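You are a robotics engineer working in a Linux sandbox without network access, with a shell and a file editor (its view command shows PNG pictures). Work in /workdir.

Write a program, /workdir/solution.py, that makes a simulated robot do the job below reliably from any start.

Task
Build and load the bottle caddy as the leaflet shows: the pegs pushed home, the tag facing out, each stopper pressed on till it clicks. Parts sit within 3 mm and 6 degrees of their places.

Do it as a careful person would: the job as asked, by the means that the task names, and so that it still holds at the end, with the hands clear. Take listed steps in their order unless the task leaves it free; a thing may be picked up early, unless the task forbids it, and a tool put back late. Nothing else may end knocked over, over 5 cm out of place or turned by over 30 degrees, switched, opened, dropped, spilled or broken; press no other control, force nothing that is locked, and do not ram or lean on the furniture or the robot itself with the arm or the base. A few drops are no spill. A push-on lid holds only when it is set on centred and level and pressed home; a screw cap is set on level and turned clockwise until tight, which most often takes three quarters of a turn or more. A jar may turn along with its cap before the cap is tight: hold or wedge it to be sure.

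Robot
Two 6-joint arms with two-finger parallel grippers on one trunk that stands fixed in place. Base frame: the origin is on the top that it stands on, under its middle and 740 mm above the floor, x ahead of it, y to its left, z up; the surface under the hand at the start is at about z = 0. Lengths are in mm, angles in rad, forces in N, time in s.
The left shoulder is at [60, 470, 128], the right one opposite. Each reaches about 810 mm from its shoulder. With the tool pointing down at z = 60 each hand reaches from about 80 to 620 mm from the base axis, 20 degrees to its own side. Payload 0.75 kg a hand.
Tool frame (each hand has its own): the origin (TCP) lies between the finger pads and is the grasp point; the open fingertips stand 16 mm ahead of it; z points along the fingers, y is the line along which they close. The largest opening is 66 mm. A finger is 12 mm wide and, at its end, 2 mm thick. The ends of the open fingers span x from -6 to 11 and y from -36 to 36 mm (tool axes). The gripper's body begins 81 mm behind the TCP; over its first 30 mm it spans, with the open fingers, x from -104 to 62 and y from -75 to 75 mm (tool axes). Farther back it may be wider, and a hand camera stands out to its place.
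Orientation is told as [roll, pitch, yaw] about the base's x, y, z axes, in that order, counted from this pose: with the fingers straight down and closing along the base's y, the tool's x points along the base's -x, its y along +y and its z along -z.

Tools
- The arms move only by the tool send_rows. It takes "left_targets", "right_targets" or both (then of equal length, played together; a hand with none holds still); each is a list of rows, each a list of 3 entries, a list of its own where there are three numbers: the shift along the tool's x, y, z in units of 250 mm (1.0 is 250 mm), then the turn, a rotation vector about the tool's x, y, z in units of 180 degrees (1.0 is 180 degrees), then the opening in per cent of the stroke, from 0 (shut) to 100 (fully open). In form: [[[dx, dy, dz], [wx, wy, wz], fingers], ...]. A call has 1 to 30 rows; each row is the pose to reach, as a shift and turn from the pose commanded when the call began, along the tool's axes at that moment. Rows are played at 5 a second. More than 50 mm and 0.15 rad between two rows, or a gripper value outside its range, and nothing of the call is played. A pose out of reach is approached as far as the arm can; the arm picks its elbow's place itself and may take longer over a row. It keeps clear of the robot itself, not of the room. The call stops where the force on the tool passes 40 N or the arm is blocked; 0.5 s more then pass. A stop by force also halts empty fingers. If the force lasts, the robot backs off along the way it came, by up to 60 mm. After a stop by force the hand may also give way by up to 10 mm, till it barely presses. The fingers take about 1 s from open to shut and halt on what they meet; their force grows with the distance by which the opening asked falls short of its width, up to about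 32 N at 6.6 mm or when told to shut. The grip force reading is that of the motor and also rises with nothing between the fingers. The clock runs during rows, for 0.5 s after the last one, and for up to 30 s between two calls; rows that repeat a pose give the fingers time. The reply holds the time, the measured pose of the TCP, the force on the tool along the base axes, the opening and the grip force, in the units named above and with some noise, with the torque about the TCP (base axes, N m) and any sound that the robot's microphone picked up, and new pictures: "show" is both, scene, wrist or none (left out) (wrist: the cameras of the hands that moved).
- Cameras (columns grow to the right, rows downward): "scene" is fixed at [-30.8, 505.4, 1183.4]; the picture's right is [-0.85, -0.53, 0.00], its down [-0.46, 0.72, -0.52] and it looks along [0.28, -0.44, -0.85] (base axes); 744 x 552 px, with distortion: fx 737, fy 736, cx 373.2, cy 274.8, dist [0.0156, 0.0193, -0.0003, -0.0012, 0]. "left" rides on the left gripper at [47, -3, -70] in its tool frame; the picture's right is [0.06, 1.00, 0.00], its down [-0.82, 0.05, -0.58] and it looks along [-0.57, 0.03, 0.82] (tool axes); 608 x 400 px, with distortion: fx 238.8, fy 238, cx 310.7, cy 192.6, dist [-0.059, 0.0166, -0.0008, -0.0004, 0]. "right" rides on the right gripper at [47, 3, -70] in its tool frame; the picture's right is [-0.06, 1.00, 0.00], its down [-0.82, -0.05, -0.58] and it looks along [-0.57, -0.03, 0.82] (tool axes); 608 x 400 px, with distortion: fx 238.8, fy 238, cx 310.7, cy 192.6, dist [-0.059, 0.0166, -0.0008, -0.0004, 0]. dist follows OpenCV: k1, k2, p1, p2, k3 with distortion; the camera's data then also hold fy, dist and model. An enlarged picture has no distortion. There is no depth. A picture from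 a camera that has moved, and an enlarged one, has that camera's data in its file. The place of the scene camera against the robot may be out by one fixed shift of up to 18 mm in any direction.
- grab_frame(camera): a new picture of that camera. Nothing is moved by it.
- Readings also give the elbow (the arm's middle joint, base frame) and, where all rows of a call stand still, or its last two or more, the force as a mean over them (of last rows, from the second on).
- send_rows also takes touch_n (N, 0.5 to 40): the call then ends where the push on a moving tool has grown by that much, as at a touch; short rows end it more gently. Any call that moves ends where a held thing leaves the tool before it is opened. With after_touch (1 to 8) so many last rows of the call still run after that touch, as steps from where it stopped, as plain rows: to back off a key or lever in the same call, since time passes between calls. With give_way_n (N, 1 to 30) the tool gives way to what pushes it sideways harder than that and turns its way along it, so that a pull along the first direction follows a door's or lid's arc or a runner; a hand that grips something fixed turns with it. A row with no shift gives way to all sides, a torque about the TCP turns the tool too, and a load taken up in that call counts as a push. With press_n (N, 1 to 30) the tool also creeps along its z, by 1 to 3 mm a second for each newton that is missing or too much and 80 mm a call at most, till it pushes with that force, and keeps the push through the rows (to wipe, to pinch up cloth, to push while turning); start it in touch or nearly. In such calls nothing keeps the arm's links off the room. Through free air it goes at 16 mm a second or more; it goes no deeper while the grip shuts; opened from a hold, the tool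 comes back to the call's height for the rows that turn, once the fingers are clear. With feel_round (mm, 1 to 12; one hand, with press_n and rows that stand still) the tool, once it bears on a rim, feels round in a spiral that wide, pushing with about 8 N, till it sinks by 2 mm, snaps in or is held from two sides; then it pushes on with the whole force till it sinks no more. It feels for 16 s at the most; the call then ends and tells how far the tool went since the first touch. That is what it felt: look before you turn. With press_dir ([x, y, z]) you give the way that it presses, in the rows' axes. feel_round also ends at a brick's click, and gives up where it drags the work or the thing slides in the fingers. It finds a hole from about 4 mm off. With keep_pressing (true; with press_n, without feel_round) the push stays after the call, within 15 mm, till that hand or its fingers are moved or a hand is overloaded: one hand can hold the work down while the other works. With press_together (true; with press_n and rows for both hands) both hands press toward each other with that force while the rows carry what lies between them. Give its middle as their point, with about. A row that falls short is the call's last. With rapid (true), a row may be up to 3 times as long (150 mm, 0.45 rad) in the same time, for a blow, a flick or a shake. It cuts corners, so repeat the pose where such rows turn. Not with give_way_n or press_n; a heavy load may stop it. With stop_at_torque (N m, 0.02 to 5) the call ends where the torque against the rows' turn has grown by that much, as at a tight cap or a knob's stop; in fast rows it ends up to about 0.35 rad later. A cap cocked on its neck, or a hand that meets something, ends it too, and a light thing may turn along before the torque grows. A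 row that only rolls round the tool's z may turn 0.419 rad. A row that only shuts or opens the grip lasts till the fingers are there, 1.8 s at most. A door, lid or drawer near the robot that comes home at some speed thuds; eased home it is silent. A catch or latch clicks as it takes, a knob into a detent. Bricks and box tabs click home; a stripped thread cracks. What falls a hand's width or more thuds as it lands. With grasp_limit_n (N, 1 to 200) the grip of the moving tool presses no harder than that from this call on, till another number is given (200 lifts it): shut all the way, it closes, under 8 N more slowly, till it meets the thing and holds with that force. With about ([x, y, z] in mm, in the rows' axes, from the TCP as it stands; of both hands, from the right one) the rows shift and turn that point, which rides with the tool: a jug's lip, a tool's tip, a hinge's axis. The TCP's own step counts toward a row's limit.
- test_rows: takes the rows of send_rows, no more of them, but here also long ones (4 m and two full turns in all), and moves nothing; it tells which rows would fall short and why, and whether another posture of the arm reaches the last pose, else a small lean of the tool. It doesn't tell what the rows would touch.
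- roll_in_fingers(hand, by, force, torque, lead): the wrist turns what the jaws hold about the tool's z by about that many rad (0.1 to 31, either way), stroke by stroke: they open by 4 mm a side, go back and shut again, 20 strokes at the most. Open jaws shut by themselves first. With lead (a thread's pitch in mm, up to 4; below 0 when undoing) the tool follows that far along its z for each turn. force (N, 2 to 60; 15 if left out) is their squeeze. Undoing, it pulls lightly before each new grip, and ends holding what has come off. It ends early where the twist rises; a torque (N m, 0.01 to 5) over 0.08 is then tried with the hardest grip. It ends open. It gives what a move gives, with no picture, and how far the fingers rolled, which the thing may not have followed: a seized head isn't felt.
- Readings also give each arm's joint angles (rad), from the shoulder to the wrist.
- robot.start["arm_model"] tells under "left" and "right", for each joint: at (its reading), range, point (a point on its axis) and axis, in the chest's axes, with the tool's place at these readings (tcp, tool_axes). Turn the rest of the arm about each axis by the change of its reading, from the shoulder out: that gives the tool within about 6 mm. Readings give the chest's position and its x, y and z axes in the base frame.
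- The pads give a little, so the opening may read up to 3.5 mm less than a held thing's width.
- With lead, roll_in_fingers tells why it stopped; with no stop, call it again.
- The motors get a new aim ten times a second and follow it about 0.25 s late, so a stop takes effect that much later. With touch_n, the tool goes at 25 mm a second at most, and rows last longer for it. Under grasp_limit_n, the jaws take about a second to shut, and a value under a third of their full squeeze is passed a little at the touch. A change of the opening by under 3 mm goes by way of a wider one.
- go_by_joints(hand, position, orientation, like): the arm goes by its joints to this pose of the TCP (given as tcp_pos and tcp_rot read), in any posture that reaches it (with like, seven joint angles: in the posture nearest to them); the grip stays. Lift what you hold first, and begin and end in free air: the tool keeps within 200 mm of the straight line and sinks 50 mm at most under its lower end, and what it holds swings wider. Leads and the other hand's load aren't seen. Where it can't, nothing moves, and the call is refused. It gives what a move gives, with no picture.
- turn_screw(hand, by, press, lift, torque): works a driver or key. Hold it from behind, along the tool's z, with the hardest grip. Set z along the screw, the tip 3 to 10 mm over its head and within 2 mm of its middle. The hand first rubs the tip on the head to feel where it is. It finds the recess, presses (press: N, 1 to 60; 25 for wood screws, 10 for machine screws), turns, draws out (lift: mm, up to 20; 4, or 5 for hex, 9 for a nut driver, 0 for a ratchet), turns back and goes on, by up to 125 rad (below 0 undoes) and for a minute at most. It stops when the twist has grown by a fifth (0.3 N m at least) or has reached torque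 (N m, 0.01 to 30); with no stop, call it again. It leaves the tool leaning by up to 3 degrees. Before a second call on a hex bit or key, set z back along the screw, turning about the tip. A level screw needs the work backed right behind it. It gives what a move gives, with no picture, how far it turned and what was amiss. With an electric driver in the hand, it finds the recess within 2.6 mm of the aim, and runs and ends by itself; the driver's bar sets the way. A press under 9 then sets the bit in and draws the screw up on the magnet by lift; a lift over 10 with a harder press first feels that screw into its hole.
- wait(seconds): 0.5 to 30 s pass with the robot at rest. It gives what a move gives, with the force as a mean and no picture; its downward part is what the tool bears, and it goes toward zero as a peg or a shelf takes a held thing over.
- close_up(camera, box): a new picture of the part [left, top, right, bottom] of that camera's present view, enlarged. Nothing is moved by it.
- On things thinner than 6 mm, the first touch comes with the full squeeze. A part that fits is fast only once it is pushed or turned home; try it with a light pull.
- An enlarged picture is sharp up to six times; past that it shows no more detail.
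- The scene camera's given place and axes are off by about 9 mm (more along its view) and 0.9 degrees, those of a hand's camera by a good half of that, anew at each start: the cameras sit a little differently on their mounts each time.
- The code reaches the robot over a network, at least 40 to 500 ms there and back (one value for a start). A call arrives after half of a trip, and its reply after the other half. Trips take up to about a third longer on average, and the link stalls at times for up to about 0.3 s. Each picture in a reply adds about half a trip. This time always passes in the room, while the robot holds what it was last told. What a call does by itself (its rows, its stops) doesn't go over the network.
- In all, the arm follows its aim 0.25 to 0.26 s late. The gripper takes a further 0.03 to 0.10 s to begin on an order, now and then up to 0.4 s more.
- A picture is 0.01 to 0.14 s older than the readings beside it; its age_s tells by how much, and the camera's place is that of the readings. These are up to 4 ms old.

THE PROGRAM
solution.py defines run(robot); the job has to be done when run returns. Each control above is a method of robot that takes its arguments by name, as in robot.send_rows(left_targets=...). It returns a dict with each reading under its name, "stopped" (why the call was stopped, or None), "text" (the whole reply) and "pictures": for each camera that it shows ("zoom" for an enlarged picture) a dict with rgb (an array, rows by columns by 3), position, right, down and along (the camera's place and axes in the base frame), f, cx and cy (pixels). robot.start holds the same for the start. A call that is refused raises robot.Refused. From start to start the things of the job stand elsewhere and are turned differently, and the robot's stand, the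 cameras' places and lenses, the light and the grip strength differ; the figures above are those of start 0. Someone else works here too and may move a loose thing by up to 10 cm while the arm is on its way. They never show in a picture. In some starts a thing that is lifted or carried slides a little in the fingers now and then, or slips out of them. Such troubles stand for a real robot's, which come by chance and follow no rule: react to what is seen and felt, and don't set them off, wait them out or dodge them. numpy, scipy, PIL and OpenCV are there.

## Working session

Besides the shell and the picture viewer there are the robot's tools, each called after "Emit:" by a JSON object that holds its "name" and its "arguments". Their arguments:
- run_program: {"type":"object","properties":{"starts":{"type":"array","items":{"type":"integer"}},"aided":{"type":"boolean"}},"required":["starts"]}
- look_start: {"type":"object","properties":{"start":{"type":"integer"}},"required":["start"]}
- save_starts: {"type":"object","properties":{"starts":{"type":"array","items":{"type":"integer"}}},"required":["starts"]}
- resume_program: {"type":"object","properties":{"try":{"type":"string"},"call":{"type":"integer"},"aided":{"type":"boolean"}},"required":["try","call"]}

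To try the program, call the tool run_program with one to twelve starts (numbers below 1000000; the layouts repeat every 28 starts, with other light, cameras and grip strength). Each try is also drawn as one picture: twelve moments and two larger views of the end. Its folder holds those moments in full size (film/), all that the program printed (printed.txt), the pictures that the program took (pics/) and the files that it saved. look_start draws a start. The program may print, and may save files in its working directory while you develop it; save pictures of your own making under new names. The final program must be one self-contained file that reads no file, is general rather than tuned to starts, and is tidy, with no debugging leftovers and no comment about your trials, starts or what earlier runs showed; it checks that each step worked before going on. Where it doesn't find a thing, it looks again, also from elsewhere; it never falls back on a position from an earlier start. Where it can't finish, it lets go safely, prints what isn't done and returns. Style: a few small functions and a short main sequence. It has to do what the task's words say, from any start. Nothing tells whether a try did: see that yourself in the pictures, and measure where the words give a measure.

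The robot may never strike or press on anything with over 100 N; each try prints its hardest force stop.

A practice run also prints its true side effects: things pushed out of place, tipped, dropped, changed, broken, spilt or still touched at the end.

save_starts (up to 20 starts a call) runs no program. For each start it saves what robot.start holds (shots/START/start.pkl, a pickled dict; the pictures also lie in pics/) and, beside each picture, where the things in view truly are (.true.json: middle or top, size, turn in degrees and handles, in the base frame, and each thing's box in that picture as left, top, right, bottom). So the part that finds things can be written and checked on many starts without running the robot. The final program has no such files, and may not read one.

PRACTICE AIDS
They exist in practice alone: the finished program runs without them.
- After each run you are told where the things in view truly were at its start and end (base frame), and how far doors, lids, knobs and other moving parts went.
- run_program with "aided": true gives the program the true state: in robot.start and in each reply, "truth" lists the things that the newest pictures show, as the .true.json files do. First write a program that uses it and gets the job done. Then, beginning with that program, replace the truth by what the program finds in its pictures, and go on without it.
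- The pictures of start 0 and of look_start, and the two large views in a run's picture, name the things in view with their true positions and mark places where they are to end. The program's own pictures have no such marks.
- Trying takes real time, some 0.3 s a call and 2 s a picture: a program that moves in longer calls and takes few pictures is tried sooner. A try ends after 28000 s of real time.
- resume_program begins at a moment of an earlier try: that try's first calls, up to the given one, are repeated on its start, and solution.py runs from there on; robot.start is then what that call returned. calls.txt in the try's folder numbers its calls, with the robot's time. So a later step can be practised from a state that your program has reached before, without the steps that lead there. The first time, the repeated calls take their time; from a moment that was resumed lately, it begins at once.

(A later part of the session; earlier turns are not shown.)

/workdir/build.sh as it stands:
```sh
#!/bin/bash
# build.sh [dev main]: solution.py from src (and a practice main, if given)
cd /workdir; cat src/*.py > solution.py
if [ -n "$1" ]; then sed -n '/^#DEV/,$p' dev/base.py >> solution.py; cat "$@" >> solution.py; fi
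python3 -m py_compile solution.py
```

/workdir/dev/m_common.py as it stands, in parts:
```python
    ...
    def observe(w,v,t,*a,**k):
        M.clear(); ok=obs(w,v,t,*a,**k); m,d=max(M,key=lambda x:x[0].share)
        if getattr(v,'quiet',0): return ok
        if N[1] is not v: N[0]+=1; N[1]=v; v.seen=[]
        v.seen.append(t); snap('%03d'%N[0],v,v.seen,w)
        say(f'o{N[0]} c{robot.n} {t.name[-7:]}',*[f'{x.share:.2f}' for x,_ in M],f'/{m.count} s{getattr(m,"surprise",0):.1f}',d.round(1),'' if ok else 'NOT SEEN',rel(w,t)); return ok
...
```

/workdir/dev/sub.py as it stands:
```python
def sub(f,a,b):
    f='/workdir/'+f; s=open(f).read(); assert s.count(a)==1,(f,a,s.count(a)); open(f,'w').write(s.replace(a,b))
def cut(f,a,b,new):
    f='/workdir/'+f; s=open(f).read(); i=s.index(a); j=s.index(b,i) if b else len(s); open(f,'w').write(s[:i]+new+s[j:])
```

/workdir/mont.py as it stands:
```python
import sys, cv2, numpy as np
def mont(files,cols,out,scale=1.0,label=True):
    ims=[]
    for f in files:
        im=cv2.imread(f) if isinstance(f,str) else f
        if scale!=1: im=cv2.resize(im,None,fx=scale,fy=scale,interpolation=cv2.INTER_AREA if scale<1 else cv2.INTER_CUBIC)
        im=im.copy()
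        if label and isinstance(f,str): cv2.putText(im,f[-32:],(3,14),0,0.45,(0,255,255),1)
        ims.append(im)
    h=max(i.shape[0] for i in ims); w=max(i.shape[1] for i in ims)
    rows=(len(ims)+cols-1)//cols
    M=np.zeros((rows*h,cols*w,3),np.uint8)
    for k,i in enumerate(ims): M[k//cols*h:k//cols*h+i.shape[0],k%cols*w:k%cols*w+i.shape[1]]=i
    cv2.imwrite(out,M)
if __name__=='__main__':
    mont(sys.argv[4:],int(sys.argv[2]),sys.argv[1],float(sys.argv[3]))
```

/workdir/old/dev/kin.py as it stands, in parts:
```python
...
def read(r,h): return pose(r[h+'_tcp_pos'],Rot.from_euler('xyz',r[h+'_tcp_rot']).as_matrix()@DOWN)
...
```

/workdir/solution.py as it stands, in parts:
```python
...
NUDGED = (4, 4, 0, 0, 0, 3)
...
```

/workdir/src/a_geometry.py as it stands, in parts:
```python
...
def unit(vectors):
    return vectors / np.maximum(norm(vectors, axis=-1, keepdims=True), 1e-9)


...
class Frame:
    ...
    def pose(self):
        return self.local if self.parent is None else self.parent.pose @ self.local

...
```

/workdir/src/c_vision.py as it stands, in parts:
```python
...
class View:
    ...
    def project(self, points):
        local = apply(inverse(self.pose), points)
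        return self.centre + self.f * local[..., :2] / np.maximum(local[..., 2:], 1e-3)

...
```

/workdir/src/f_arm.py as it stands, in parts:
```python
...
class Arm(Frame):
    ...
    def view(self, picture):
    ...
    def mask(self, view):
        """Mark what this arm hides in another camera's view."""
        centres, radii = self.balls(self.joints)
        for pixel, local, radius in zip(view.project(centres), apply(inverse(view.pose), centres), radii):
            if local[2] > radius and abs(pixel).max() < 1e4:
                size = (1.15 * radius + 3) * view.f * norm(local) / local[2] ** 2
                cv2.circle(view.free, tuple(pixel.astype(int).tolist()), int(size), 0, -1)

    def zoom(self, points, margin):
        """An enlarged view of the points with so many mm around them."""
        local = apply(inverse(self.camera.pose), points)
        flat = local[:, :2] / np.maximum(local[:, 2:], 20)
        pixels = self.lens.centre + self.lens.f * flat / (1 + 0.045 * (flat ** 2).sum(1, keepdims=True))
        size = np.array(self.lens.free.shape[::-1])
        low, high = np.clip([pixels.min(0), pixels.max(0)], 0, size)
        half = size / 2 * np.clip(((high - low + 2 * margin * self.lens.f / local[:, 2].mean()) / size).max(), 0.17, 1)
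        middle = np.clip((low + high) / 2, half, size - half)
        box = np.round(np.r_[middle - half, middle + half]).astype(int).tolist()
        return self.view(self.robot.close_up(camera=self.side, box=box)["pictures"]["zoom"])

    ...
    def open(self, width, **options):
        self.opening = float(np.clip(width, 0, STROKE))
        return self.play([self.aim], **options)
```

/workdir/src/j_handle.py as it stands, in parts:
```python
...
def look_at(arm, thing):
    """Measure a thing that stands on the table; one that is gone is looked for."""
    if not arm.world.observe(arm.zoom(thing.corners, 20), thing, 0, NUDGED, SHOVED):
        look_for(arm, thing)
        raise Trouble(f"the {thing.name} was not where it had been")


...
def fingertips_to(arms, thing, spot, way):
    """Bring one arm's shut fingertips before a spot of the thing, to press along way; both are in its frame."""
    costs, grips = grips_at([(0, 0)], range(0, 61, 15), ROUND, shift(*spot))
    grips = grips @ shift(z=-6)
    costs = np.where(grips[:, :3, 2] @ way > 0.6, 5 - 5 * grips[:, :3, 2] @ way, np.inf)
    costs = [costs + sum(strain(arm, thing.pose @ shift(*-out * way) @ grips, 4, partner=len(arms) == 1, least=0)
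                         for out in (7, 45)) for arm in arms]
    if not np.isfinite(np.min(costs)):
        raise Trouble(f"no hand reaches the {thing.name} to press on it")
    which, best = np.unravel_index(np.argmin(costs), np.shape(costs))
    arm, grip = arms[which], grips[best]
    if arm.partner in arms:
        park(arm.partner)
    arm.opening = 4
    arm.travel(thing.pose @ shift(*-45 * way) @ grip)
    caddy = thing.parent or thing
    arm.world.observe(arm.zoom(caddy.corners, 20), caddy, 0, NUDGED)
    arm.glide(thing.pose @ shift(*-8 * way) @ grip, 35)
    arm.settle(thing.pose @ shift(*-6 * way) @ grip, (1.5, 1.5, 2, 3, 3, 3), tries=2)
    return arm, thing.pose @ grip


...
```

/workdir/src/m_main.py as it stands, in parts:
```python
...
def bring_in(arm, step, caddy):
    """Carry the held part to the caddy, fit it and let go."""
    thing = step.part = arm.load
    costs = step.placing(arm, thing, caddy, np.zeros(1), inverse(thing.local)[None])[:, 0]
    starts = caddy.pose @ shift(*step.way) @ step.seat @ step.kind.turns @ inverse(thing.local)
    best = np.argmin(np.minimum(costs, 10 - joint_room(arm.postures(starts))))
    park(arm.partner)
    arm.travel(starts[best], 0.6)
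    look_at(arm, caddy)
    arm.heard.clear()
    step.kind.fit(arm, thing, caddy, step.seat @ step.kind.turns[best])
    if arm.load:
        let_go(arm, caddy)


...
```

```bash
cd /workdir && ./build.sh dev/m_common.py dev/m_all.py
```

```text
(no output)
```

Emit:
{"name": "run_program", "arguments": {"starts": [1,13,14,22,23], "aided": true}}

```text
start 1: the program ran to its end; ended at 269 s after 132 calls; force stops 0; side effects: caddy peg0 is still touched; picture: runs/014_start1/film.png
truly, at the start (base frame, mm): bottle caddy middle [229.0, 10.0, 43.0], turned 178.0 degrees; cross divider middle [233.0, 312.0, 41.0], turned -8.0 degrees; handle board middle [287.0, 304.0, 92.0], turned -98.0 degrees; chalk tag middle [184.0, 319.0, 39.0], turned -98.0 degrees; locking peg middle [144.0, 169.0, 9.0], turned 143.0 degrees; locking peg middle [274.0, 150.0, 9.0], turned 19.0 degrees; small brown bottle middle [441.0, -197.0, 89.0], turned 155.0 degrees; small brown bottle middle [114.0, -124.0, 89.0], turned 14.0 degrees; small green bottle middle [400.0, -448.0, 89.0], turned -62.0 degrees; small green bottle middle [344.0, -204.0, 89.0], turned 49.0 degrees; yellow stopper middle [300.0, -118.0, 14.0], turned 89.0 degrees; yellow stopper middle [165.0, -283.0, 14.0], turned -119.0 degrees; white stopper middle [218.0, -167.0, 14.0], turned 13.0 degrees; white stopper middle [79.0, -352.0, 14.0], turned 66.0 degrees; leaflet middle [474.0, 151.0, 133.0], turned -80.0 degrees; stopper block middle [238.0, -365.0, 8.0], turned -90.0 degrees
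truly, at the end (base frame, mm): bottle caddy middle [219.0, 8.0, 43.0], turned 167.0 degrees; cross divider middle [218.0, 4.0, 41.0], turned 167.0 degrees; handle board middle [218.0, 5.0, 92.0], turned -13.0 degrees; chalk tag middle [181.0, 320.0, 39.0], turned -98.0 degrees; locking peg middle [349.0, -27.0, 65.0], turned 166.0 degrees; locking peg middle [274.0, 150.0, 9.0], turned 19.0 degrees; small brown bottle middle [441.0, -197.0, 89.0], turned 155.0 degrees; small brown bottle middle [114.0, -124.0, 89.0], turned 14.0 degrees; small green bottle middle [400.0, -448.0, 89.0], turned -62.0 degrees; small green bottle middle [344.0, -204.0, 89.0], turned 49.0 degrees; yellow stopper middle [300.0, -118.0, 14.0], turned 89.0 degrees; yellow stopper middle [165.0, -283.0, 14.0], turned -119.0 degrees; white stopper middle [218.0, -167.0, 14.0], turned 13.0 degrees; white stopper middle [79.0, -352.0, 14.0], turned 66.0 degrees; leaflet middle [474.0, 151.0, 133.0], turned -80.0 degrees; stopper block middle [238.0, -365.0, 8.0], turned -90.0 degrees

start 13: the program ran to its end; ended at 73 s after 34 calls; force stops 0; side effects: caddy cross is still touched; picture: runs/014_start13/film.png
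truly, at the start (base frame, mm): bottle caddy middle [318.0, 27.0, 43.0], turned -97.0 degrees; cross divider middle [374.0, 309.0, 41.0], turned -28.0 degrees; handle board middle [423.0, 283.0, 92.0], turned -118.0 degrees; chalk tag middle [331.0, 333.0, 39.0], turned -118.0 degrees; locking peg middle [205.0, 287.0, 9.0], turned 90.0 degrees; locking peg middle [457.0, 173.0, 9.0], turned 43.0 degrees; small brown bottle middle [311.0, -115.0, 89.0], turned 38.0 degrees; small brown bottle middle [185.0, -137.0, 89.0], turned 24.0 degrees; small green bottle middle [81.0, -159.0, 89.0], turned 12.0 degrees; small green bottle middle [121.0, 32.0, 89.0], turned 23.0 degrees; yellow stopper middle [390.0, -148.0, 14.0], turned 13.0 degrees; yellow stopper middle [415.0, -440.0, 14.0], turned -7.0 degrees; white stopper middle [388.0, -455.0, 14.0], turned 162.0 degrees; white stopper middle [466.0, -102.0, 14.0], turned -46.0 degrees; leaflet middle [618.0, 140.0, 133.0], turned -91.0 degrees; slotted board stand middle [379.0, 307.0, 15.0], turned -118.0 degrees
truly, at the end (base frame, mm): bottle caddy middle [318.0, 27.0, 43.0], turned -97.0 degrees; cross divider middle [321.0, 28.0, 127.0], turned -97.0 degrees; handle board middle [422.0, 283.0, 92.0], turned -119.0 degrees; chalk tag middle [329.0, 334.0, 39.0], turned -119.0 degrees; locking peg middle [205.0, 287.0, 9.0], turned 90.0 degrees; locking peg middle [457.0, 173.0, 9.0], turned 43.0 degrees; small brown bottle middle [311.0, -115.0, 89.0], turned 38.0 degrees; small brown bottle middle [185.0, -137.0, 89.0], turned 24.0 degrees; small green bottle middle [81.0, -159.0, 89.0], turned 12.0 degrees; small green bottle middle [121.0, 32.0, 89.0], turned 23.0 degrees; yellow stopper middle [390.0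, -148.0, 14.0], turned 13.0 degrees; yellow stopper middle [415.0, -440.0, 14.0], turned -7.0 degrees; white stopper middle [388.0, -455.0, 14.0], turned 162.0 degrees; white stopper middle [466.0, -102.0, 14.0], turned -46.0 degrees; slotted board stand middle [378.0, 307.0, 15.0], turned -119.0 degrees; leaflet middle [618.0, 140.0, 133.0], turned -91.0 degrees

start 14: the program ran to its end; ended at 105 s after 46 calls; force stops 0; side effects: caddy cross is still touched; picture: runs/014_start14/film.png
truly, at the start (base frame, mm): bottle caddy middle [410.0, -51.0, 43.0], turned 145.0 degrees; cross divider middle [249.0, 175.0, 41.0], turned 36.0 degrees; handle board middle [294.0, 207.0, 92.0], turned -54.0 degrees; chalk tag middle [209.0, 146.0, 39.0], turned -54.0 degrees; locking peg middle [239.0, 334.0, 9.0], turned 160.0 degrees; locking peg middle [408.0, 307.0, 9.0], turned -126.0 degrees; small brown bottle middle [353.0, -217.0, 89.0], turned -61.0 degrees; small brown bottle middle [173.0, -244.0, 89.0], turned 98.0 degrees; small green bottle middle [342.0, -521.0, 89.0], turned 171.0 degrees; small green bottle middle [510.0, -327.0, 89.0], turned 45.0 degrees; yellow stopper middle [273.0, -481.0, 14.0], turned 28.0 degrees; yellow stopper middle [97.0, -288.0, 14.0], turned 36.0 degrees; white stopper middle [293.0, -293.0, 14.0], turned 88.0 degrees; white stopper middle [137.0, -58.0, 14.0], turned -112.0 degrees; slotted board stand middle [253.0, 178.0, 15.0], turned -54.0 degrees; stopper block middle [338.0, -415.0, 8.0], turned -90.0 degrees
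truly, at the end (base frame, mm): bottle caddy middle [410.0, -37.0, 43.0], turned 163.0 degrees; cross divider middle [411.0, -38.0, 126.0], turned -16.0 degrees; handle board middle [294.0, 207.0, 92.0], turned -54.0 degrees; chalk tag middle [209.0, 146.0, 39.0], turned -54.0 degrees; locking peg middle [239.0, 334.0, 9.0], turned 160.0 degrees; locking peg middle [408.0, 307.0, 9.0], turned -126.0 degrees; small brown bottle middle [353.0, -217.0, 89.0], turned -61.0 degrees; small brown bottle middle [173.0, -244.0, 89.0], turned 98.0 degrees; small green bottle middle [342.0, -521.0, 89.0], turned 171.0 degrees; small green bottle middle [510.0, -327.0, 89.0], turned 45.0 degrees; yellow stopper middle [273.0, -481.0, 14.0], turned 28.0 degrees; yellow stopper middle [97.0, -288.0, 14.0], turned 36.0 degrees; white stopper middle [293.0, -293.0, 14.0], turned 88.0 degrees; white stopper middle [137.0, -58.0, 14.0], turned -112.0 degrees; leaflet middle [642.0, -10.0, 133.0], turned -90.0 degrees; slotted board stand middle [253.0, 178.0, 15.0], turned -54.0 degrees

start 22: the program ran to its end; ended at 341 s after 179 calls; force stops 0; side effects: caddy peg1 is still touched; picture: runs/014_start22/film.png
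truly, at the start (base frame, mm): bottle caddy middle [231.0, 30.0, 43.0], turned -78.0 degrees; cross divider middle [246.0, 236.0, 41.0], turned -3.0 degrees; handle board middle [301.0, 233.0, 92.0], turned -93.0 degrees; chalk tag middle [197.0, 238.0, 39.0], turned -93.0 degrees; locking peg middle [456.0, 248.0, 9.0], turned 15.0 degrees; locking peg middle [198.0, 422.0, 9.0], turned -153.0 degrees; small brown bottle middle [370.0, -179.0, 89.0], turned 142.0 degrees; small brown bottle middle [167.0, -170.0, 89.0], turned -101.0 degrees; small green bottle middle [387.0, 127.0, 89.0], turned 15.0 degrees; small green bottle middle [486.0, -459.0, 89.0], turned -176.0 degrees; yellow stopper middle [447.0, -124.0, 14.0], turned -151.0 degrees; yellow stopper middle [364.0, -299.0, 14.0], turned -150.0 degrees; white stopper middle [505.0, -269.0, 14.0], turned 62.0 degrees; white stopper middle [251.0, -159.0, 14.0], turned 86.0 degrees; stopper block middle [338.0, -365.0, 8.0], turned -90.0 degrees; slotted board stand middle [251.0, 235.0, 15.0], turned -93.0 degrees
truly, at the end (base frame, mm): bottle caddy middle [239.0, 21.0, 43.0], turned -77.0 degrees; cross divider middle [242.0, 22.0, 41.0], turned -77.0 degrees; handle board middle [242.0, 22.0, 92.0], turned -77.0 degrees; chalk tag middle [197.0, 238.0, 39.0], turned -93.0 degrees; locking peg middle [226.0, 96.0, 67.0], turned -78.0 degrees; locking peg middle [271.0, -109.0, 69.0], turned 103.0 degrees; small brown bottle middle [370.0, -179.0, 89.0], turned 142.0 degrees; small brown bottle middle [167.0, -170.0, 89.0], turned -101.0 degrees; small green bottle middle [387.0, 127.0, 89.0], turned 15.0 degrees; small green bottle middle [486.0, -459.0, 89.0], turned -176.0 degrees; yellow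 stopper middle [447.0, -124.0, 14.0], turned -151.0 degrees; yellow stopper middle [364.0, -299.0, 14.0], turned -150.0 degrees; white stopper middle [505.0, -269.0, 14.0], turned 62.0 degrees; white stopper middle [251.0, -159.0, 14.0], turned 86.0 degrees; stopper block middle [338.0, -365.0, 8.0], turned -90.0 degrees; slotted board stand middle [251.0, 235.0, 15.0], turned -93.0 degrees

start 23: the program ran to its end; ended at 134 s after 66 calls; force stops 0; side effects: caddy handle is still touched; picture: runs/014_start23/film.png
truly, at the start (base frame, mm): bottle caddy middle [221.0, -48.0, 43.0], turned -138.0 degrees; cross divider middle [439.0, 264.0, 41.0], turned 12.0 degrees; handle board middle [493.0, 275.0, 92.0], turned -78.0 degrees; chalk tag middle [391.0, 253.0, 39.0], turned -78.0 degrees; locking peg middle [430.0, 47.0, 9.0], turned -174.0 degrees; locking peg middle [352.0, 470.0, 9.0], turned 159.0 degrees; small brown bottle middle [420.0, -179.0, 89.0], turned -40.0 degrees; small brown bottle middle [124.0, -309.0, 89.0], turned -104.0 degrees; small green bottle middle [427.0, -35.0, 89.0], turned -116.0 degrees; small green bottle middle [468.0, -279.0, 89.0], turned 116.0 degrees; yellow stopper middle [243.0, -272.0, 14.0], turned -91.0 degrees; yellow stopper middle [298.0, -436.0, 14.0], turned 155.0 degrees; white stopper middle [355.0, -304.0, 14.0], turned -159.0 degrees; white stopper middle [583.0, -270.0, 14.0], turned -161.0 degrees; dial thermometer middle [338.0, 775.0, 43.0], turned -90.0 degrees; thermometer block middle [338.0, 775.0, 33.0], turned -90.0 degrees
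truly, at the end (base frame, mm): bottle caddy middle [223.0, -50.0, 43.0], turned -137.0 degrees; cross divider middle [226.0, -54.0, 41.0], turned 42.0 degrees; handle board middle [227.0, -49.0, 201.0], turned -137.0 degrees; chalk tag middle [388.0, 252.0, 39.0], turned -77.0 degrees; locking peg middle [430.0, 47.0, 9.0], turned -174.0 degrees; locking peg middle [352.0, 470.0, 9.0], turned 159.0 degrees; small brown bottle middle [420.0, -179.0, 89.0], turned -40.0 degrees; small brown bottle middle [124.0, -309.0, 89.0], turned -104.0 degrees; small green bottle middle [427.0, -35.0, 89.0], turned -116.0 degrees; small green bottle middle [468.0, -279.0, 89.0], turned 116.0 degrees; yellow stopper middle [243.0, -272.0, 14.0], turned -91.0 degrees; yellow stopper middle [298.0, -436.0, 14.0], turned 155.0 degrees; white stopper middle [355.0, -304.0, 14.0], turned -159.0 degrees; white stopper middle [583.0, -270.0, 14.0], turned -161.0 degrees; stopper block middle [338.0, -365.0, 8.0], turned -90.0 degrees
```

```bash
cd /workdir; for s in 13 14 23; do echo "## $s"; tail -n 9 runs/014_start$s/log.txt; done; for s in 1 22; do echo "## $s"; tail -n 14 runs/014_start$s/log.txt; done
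```

```text
## 13
== 0 22 cpu 7
o1 c25 divider 0.92 /203 s2.8 [ 0.6 -4.6 -0.3 -0.9 -0.1 -0. ]  
settle 0.3 in 0
c28 F [ 2. -3. 4.] 
left cross divider 4.9 sag [ -4. -14. -10. 5. 3. -3.]
o2 c32 e caddy 0.00 0.00 0.00 /0 s0.0 [0. 0. 0. 0. 0. 0.] NOT SEEN 
MOVED bottle caddy [0.58 0.26 0.28]
TROUBLE the bottle caddy was not where it had been
## 14
c31 F [-7. -8. -1.] 
o2 c33 e caddy 0.85 0.85 0.85 /319 s0.6 [-0.4 0. 0.2 0. -0.2 -0.4]  
o3 c37 divider 0.79 0.80 0.78 /223 s0.7 [ 0.3 1.7 -0. 0.3 -0.1 0.3]  
settle 0.3 in 0
c40 F [ 0. -2. 5.] 
left cross divider 4.9 sag [ -6. -3. -11. 4. -2. -4.]
o4 c43 e caddy 0.90 0.90 0.90 /409 s1.4 [ 2. 1. 0.8 0.1 -0.4 -0.1]  
o5 c46 e caddy 0.00 0.00 /0 s0.0 [0. 0. 0. 0. 0. 0.] NOT SEEN 
TROUBLE the cross divider isn't seen at the bottle caddy
## 23
RESULT cross divider [ 1. -0.8 0.5 0.2 0.1 -0. ] []
== 1 52 cpu 10
o7 c58 e board 0.88 0.92 0.92 /102 s0.9 [-1.6 -2.8 0.6 0. -0. 0.6]  
settle 0.5 in 0
c61 F [2. 1. 4.] 
left handle board 11.6 sag [ 1. -19. -13. -8. 2. 3.]
o8 c64 e caddy 0.00 0.00 0.00 /0 s0.0 [0. 0. 0. 0. 0. 0.] NOT SEEN 
MOVED bottle caddy [ 0.03 -0.01 0.52]
TROUBLE the bottle caddy was not where it had been
## 1
c108 F [-0. -1. 10.] rel [ 58.1 -66.1 239.7 94.3 0.2 -0.1]
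c109 F [-0. -1. 4.] rel [ 60.2 -67.1 240. 94.3 -0.1 -0.2]
o18 c115 ing peg 0.80 0.80 0.80 /122 s1.1 [-1.3 -0.7 0.3 -0.1 -0.3 -0.1]  
settle 0.5 in 0
c118 F [ -2. -11. 2.] 
right locking peg 17.0 sag [ 1. -26. -13. -3. 0. -0.]
o19 c122 e caddy 0.93 /104 s1.2 [ 1.8 -0.9 0.2 0. -0.2 0. ]  
o20 c125 e caddy 0.99 /334 s1.5 [-1.6 -1.4 0.3 -0.1 0. 0.1]  
o20 c125 ing peg 0.88 0.89 /75 s0.9 [ 1.3 0.8 -1.3 -3. 2.9 -0.6]  rel [ -1.3 1.4 -60.9 -0.5 0.9 0.1]
o21 c127 e caddy 0.86 0.87 /254 s0.7 [-0.3 0.3 0.6 0.1 -0.1 -0.1]  
settle 0.7 in 1
c130 F [ 0. -2. 25.] 
o22 c131 e caddy 0.00 0.00 /0 s0.0 [0. 0. 0. 0. 0. 0.] NOT SEEN 
TROUBLE the peg isn't seen at the caddy
## 22
c155 F [-0. 5. 8.] rel [ 58.3 139.3 107.1 -52.8 -0.2 -0.2]
c156 F [ 0. -3. 4.] rel [ 61. 139.3 105.8 -52.9 0.1 -0.2]
o30 c162 ing peg 0.79 0.79 0.79 /126 s2.2 [ 0.1 -1.4 0.1 -0.1 -0.7 1. ]  
settle 0.4 in 0
c165 F [2. 4. 6.] 
right locking peg 16.8 sag [ -1. -16. -17. 3. 2. 1.]
o31 c168 e caddy 0.99 /117 s0.8 [-0.6 -0.4 0.4 -0. 0. 0.2]  
o32 c171 e caddy 0.00 0.00 /0 s0.0 [0. 0. 0. 0. 0. 0.] NOT SEEN 
o32 c171 ing peg 0.00 0.00 /0 s0.0 [0. 0. 0. 0. 0. 0.] NOT SEEN rel [ -2.2 -0.8 -59.4 0.2 -0. -0.2]
o33 c174 e caddy 0.00 0.00 /0 s0.0 [0. 0. 0. 0. 0. 0.] NOT SEEN 
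settle 0.8 in 1
c177 F [ 1. -3. 28.] 
o34 c178 e caddy 0.00 0.00 /0 s0.0 [0. 0. 0. 0. 0. 0.] NOT SEEN 
TROUBLE the peg isn't seen at the caddy
```

```bash
cd /workdir && rm -f v/a.png && python3 mont.py v/a.png 3 0.7 runs/014_start13/o_002.png runs/014_start14/o_005.png runs/014_start23/o_008.png runs/014_start1/o_022.png runs/014_start22/o_032.png runs/014_start22/o_034.png
```

```text
(no output)
```

View /workdir/v/a.png

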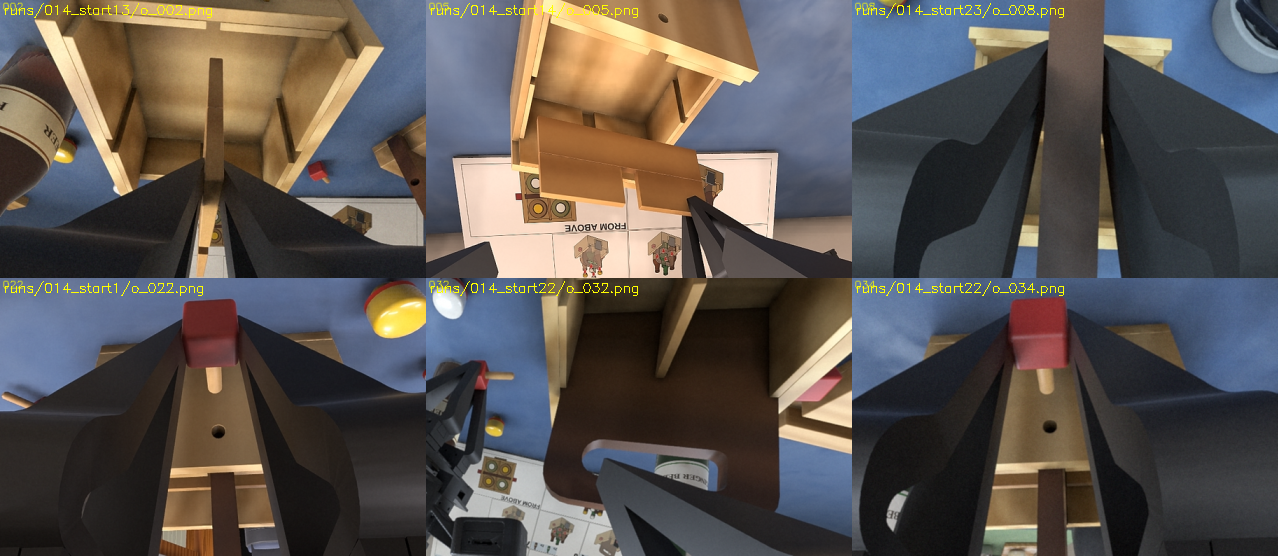

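```bash
cd /workdir && cat > /tmp/e.py <<'E'
exec(open('/workdir/dev/sub.py').read())
cut('src/f_arm.py','''        for pixel, local, radius in zip(view.project(centres)''','    def zoom','''        centres = centres - view.pose[:3, 3]
        rows, columns = view.free.shape
        rays = unit(view.rays(np.dstack(np.meshgrid(np.arange(2, columns, 4), np.arange(2, rows, 4)))))
        hidden = (rays @ centres.T > np.sqrt(abs((centres ** 2).sum(1) - (1.1 * radii + 3) ** 2))).any(2)
        view.free *= cv2.resize(1 - hidden.astype(np.uint8), (columns, rows), interpolation=cv2.INTER_NEAREST)

''')
sub('src/m_main.py','    look_at(arm, caddy)\n','    arm.world.observe(arm.zoom(caddy.corners, 20), caddy, 0, NUDGED)\n')
E
python3 /tmp/e.py; ./build.sh dev/m_common.py dev/m_all.py; grep -v '^c[0-9]* F' runs/014_start22/log.txt | head -70; cat runs/014_start22/ck.txt
```

```text
== 0 22 cpu 7
o1 c25 divider 0.89 0.93 0.93 /76 s1.9 [ 0.5 -0.7 0.2 0.8 0. -0. ]  
settle 0.9 in 0
left cross divider 4.8 sag [ -1. -17. -14. -1. 8. 3.]
o2 c32 e caddy 0.88 0.89 0.90 /281 s1.3 [ 1.2 -2.3 1.5 -0. -0.2 -0.1]  
o3 c34 e caddy 0.89 0.89 /376 s0.4 [-0.5 -0.1 0.4 0.1 0.1 0.1]  
o3 c34 divider 0.90 0.90 /188 s0.3 [-1.3 -0.2 0.3 -0.4 0.1 0.4]  rel [ 2.3 1.3 81.4 1. -0.1 0.3]
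settle 1.0 in 4
o4 c41 e caddy 0.92 /372 s0.5 [ 0.3 0.6 0. 0. -0.1 0. ]  
o4 c41 divider 0.98 /188 s1.1 [-0.8 1.1 -0.3 0.2 0. 0. ]  rel [-0.6 0.9 50.8 -0. 3.9 -0. ]
settle 0.4 in 2
o5 c46 e caddy 0.91 /369 s0.3 [-0.5 0.1 -0.1 0. -0. -0. ]  
o5 c46 divider 0.99 /198 s0.3 [-0. 0. 0.3 -0.1 -0.1 0.1]  rel [ 0.3 0.8 44.8 0.2 1.8 -0. ]
o6 c54 e caddy 0.94 /463 s0.5 [ 0. -0.1 0.1 -0. -0. 0.1]  
o6 c54 divider 0.95 /191 s0.4 [ 0.5 0.1 -1.8 0.2 0.2 -0. ]  
RESULT cross divider [ -0.5 -0.6 -0.5 -0.1 0.6 179.8] []
== 1 54 cpu 10
o7 c58 e board 0.96 /96 s0.4 [ 0.2 0.1 0.5 0. -0.1 0. ]  
settle 0.7 in 1
left handle board 11.2 sag [ -0. -9. -18. -2. 6. 2.]
o8 c65 e caddy 0.91 /274 s1.3 [ 0.4 -0.9 0.7 -0.3 0. -0.2]  
o9 c67 e caddy 0.85 0.85 /252 s1.0 [ 0.1 0.8 1.3 0. -0. -0.1]  
o9 c67 e board 0.90 0.90 /299 s1.3 [ 1.5 1.5 0.5 -0.3 -0.2 -0.5]  rel [-0.3 -0.7 97.9 -0.5 1.1 -0.3]
settle 0.8 in 2
o10 c72 e caddy 0.90 0.89 /222 s0.4 [ 0.4 -0.1 0.1 -0.1 -0. 0.1]  
o10 c72 e board 0.95 /296 s0.8 [-0.8 0.6 -0.5 -0.1 -0. 0.3]  rel [ 1.2 -0.1 79.6 -0.2 3.2 -0.1]
settle 0.8 in 2
o11 c77 e caddy 0.92 /220 s0.8 [ 3. -0. -0. -0. -0. 0.2]  
o11 c77 e board 0.94 /289 s0.4 [-0.5 -0. -0.4 -0.1 0.2 -0. ]  rel [ 0.5 0.3 71.1 -0.4 1.5 -0.2]
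o12 c82 e caddy 0.90 0.90 /231 s0.6 [1.5 0.1 0. 0.1 0. 0.1]  
o12 c82 e board 0.93 /238 s0.4 [-0.3 0.3 -0.4 -0.1 0.1 -0. ]  rel [-0.4 0.1 43.9 -0.2 0. -0.2]
o13 c85 e caddy 0.92 /223 s0.4 [0.9 0.6 0. 0. 0. 0.2]  
o13 c85 e board 0.95 /221 s0.4 [-0.9 -0.8 -0.2 -0.3 0.2 -0.1]  rel [ 0.8 -0.3 35.7 -0.2 -0.1 -0.1]
o14 c89 e caddy 0.92 /243 s0.6 [1.9 0.7 0. 0. 0. 0.2]  
o14 c89 e board 0.93 /199 s0.4 [-0.5 -0. 0.5 -0. 0.3 -0.1]  rel [-0.2 0.1 19.5 0.1 -0. -0.3]
o15 c92 e caddy 0.92 /247 s0.7 [2. 1. 0. 0. 0. 0.2]  
o15 c92 e board 0.92 /184 s0.4 [-0.6 -0.6 -0.5 -0.2 0.2 -0. ]  rel [-0.4 -1. 9.8 -0.2 -0.2 -0.3]
o16 c95 e caddy 0.93 /266 s0.9 [1.9 1.3 0.1 0.1 0. 0.3]  
o16 c95 e board 0.96 /168 s0.1 [-0.5 0.1 0. 0. 0.2 -0. ]  rel [ 0.3 0.2 0.3 0.1 -0.2 -0.3]
o17 c99 e caddy 0.94 /265 s0.5 [ 1. 0.5 -0. 0. 0. 0.1]  
o17 c99 e board 0.93 /210 s0.9 [-2. -0.3 -0.5 -0. 0.5 0.1]  
RESULT handle board [-0.3 0.3 -0.1 0. -0. -0.2] []
== 2 99 cpu 14
o18 c103 ing peg 0.71 0.69 0.69 /121 s2.8 [-0.4 0. -1.6 0.6 -0.6 -0.2]  
settle 0.9 in 1
left locking peg 16.8 sag [ -2. -20. -10. -1. 2. -1.]
o19 c111 e caddy 0.86 0.85 0.85 /87 s1.0 [ 0.3 1.4 0.8 0. -0.2 -0. ]  
o20 c113 e caddy 0.90 /423 s1.4 [ 1.3 1.3 0.9 0.2 -0. 0.1]  
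o20 c113 ing peg 0.87 0.93 /46 s2.0 [ 1.9 1.8 -0.6 -6.4 7.9 4.6]  rel [ 0.8 -0.1 -57.9 -6.4 7.6 4.9]
o21 c115 e caddy 0.85 0.84 /351 s0.7 [-0.3 -0.6 0.4 -0.1 -0. 0.1]  
settle 0.8 in 1
o22 c119 e caddy 1.00 /27 s0.6 [-1.6 1.2 -0. 0. -0. -0.3]  
o22 c119 ing peg 0.55 0.80 /46 s1.3 [ 3. -2.2 4.3 4.1 -0.2 -2.2]  rel [ 6.5 -2.3 -53.7 -2.6 7.8 2.4]
o23 c121 e caddy 0.90 /147 s0.5 [-0.5 0.6 0.2 0.1 0. 0.5]  
o23 c121 ing peg 0.80 0.80 /46 s1.0 [-0.5 -0. -0.6 0.7 -0.2 -0.4]  rel [ -0.2 1.8 -31.8 1.2 -0.1 -0.1]
settle 2.6 in 6
o24 c129 e caddy 0.86 0.86 /95 s0.3 [-0.5 0.6 -0. 0. 0. -0.1]  
o24 c129 ing peg 0.84 0.83 /45 s0.3 [ 0.1 0. 0.1 -0. 0.2 -0.3]  rel [ 2.6 0.7 -21.9 -0.2 0.7 -0. ]
o25 c130 e caddy 0.85 0.85 /96 s0.3 [ 0. 0. -0. 0. 0. 0.1]  
o25 c130 ing peg 0.79 0.78 /47 s0.6 [ 0.1 -0. 0.1 0.4 0.1 -0.8]  rel [ 2.8 0.9 -21.8 0.1 0.8 -0.7]
o26 c139 e caddy 0.00 /0 s0.0 [0. 0. 0. 0. 0. 0.] NOT SEEN 
o27 c140 e caddy 0.84 /320 s0.5 [ 0.5 -0.6 -0.1 0. -0.1 -0.4]  
o27 c140 ing peg 0.88 /25 s2.1 [-0.4 -0.2 -4.8 1.9 -0.1 3.2]  
RESULT locking peg [ 4.1 -0.9 -3.6 1.4 1.2 2.8] []
== 3 140 cpu 17
o28 c144 ing peg 0.82 0.82 0.82 /122 s2.4 [-0.1 0.9 -0.4 -1.3 0.2 0.3]  
settle 0.2 in 0
PUT_DOWN left locking peg [100. 10. 9.] 6.123233995736765e-17
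o29 c153 ing peg 0.88 0.88 /42 s1.0 [ 1. -0.3 0.7 0.5 2.1 0.4]  rel [ 23.8 139.2 104.5 -52.9 2.1 -0.6]
o30 c162 ing peg 0.79 0.79 0.79 /126 s2.2 [ 0.1 -1.4 0.1 -0.1 -0.7 1. ]  
step0 22
step1 54
step2 99
step3 140
```

```bash
cd /workdir && rm -f v/a.png && d=runs/014_start22; python3 mont.py v/a.png 3 0.8 $d/o_018.png $d/o_020.png $d/o_022.png $d/o_023.png $d/o_025.png $d/o_027.png; sed -n '/^o23/,/^o26/p' $d/log.txt | grep '^c'; sed -n '/^o11/,/^o17/p' $d/log.txt | grep '^c'
```

```text
c128 F [-6. 13. -0.] rel [ 1.9 0.1 -21.7 -0.2 0.4 0.3]
c131 F [-6. 12. -1.] rel [ 5.2 -0.6 -4.4 0.2 1.2 0. ]
c132 F [-6. 11. 1.] rel [ 5. -0.5 -2.2 0.1 1.3 -0.1]
c133 F [-8. 16. 1.] rel [ 4.9 -0.4 -0.5 0.1 1.4 -0.2]
c134 F [-9. 18. 0.] rel [ 4.8 -0.5 1.1 0.1 1.5 -0.2]
c135 F [ 1. -3. -1.] rel [ 4.5 -0.6 1.7 0.1 1.4 -0.2]
c136 F [ 2. -3. -1.] rel [ 4.1 -0.4 2.3 0.1 1.2 -0.1]
c78 F [ 7. -15. 4.] rel [ 2.9 0.5 62.2 0.1 -0.3 0. ]
c79 F [ 7. -16. 4.] rel [ 2.4 0.6 53.8 0.1 -0.3 0.1]
c80 F [ 5. -14. 4.] rel [ 3.8 0.4 46.5 0.1 -0.5 -0. ]
c81 F [ 2. -7. -4.] rel [ 1.4 0.1 44.1 -0.2 -0.1 -0.1]
c83 F [ 6. -12. 4.] rel [ 2.5 1.8 37.5 0.1 -0.5 0.1]
c84 F [ 6. -15. 2.] rel [ 2.5 1.2 35.8 0.1 -0.4 0.1]
c86 F [ 6. -13. 2.] rel [ 2.6 0.4 28.1 -0.1 -0.6 -0. ]
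c87 F [ 1. -0. 4.] rel [ 2.8 1.1 21.3 0. -0.6 0.2]
c88 F [ 5. -13. 0.] rel [ 2.2 0.8 18.9 0.1 -0.3 0. ]
c90 F [-2. 4. -0.] rel [ 3.8 1.2 12.9 0. -0.6 -0. ]
c91 F [ 3. -8. -3.] rel [ 2.3 0.5 10.3 -0. -0.4 -0. ]
c93 F [0. 0. 4.] rel [ 3.4 0.5 3.3 -0.1 -0.6 -0. ]
c94 F [ 6. -16. 1.] rel [ 2.7 1.3 0.4 0.1 -0.4 0. ]
c96 F [-1. 2. -3.] rel [ 1.7 0.6 0.5 0.1 -0.5 -0.2]
c97 F [-3. 6. -4.] rel [ 0.3 0.9 0.4 0. -0.3 0. ]
```

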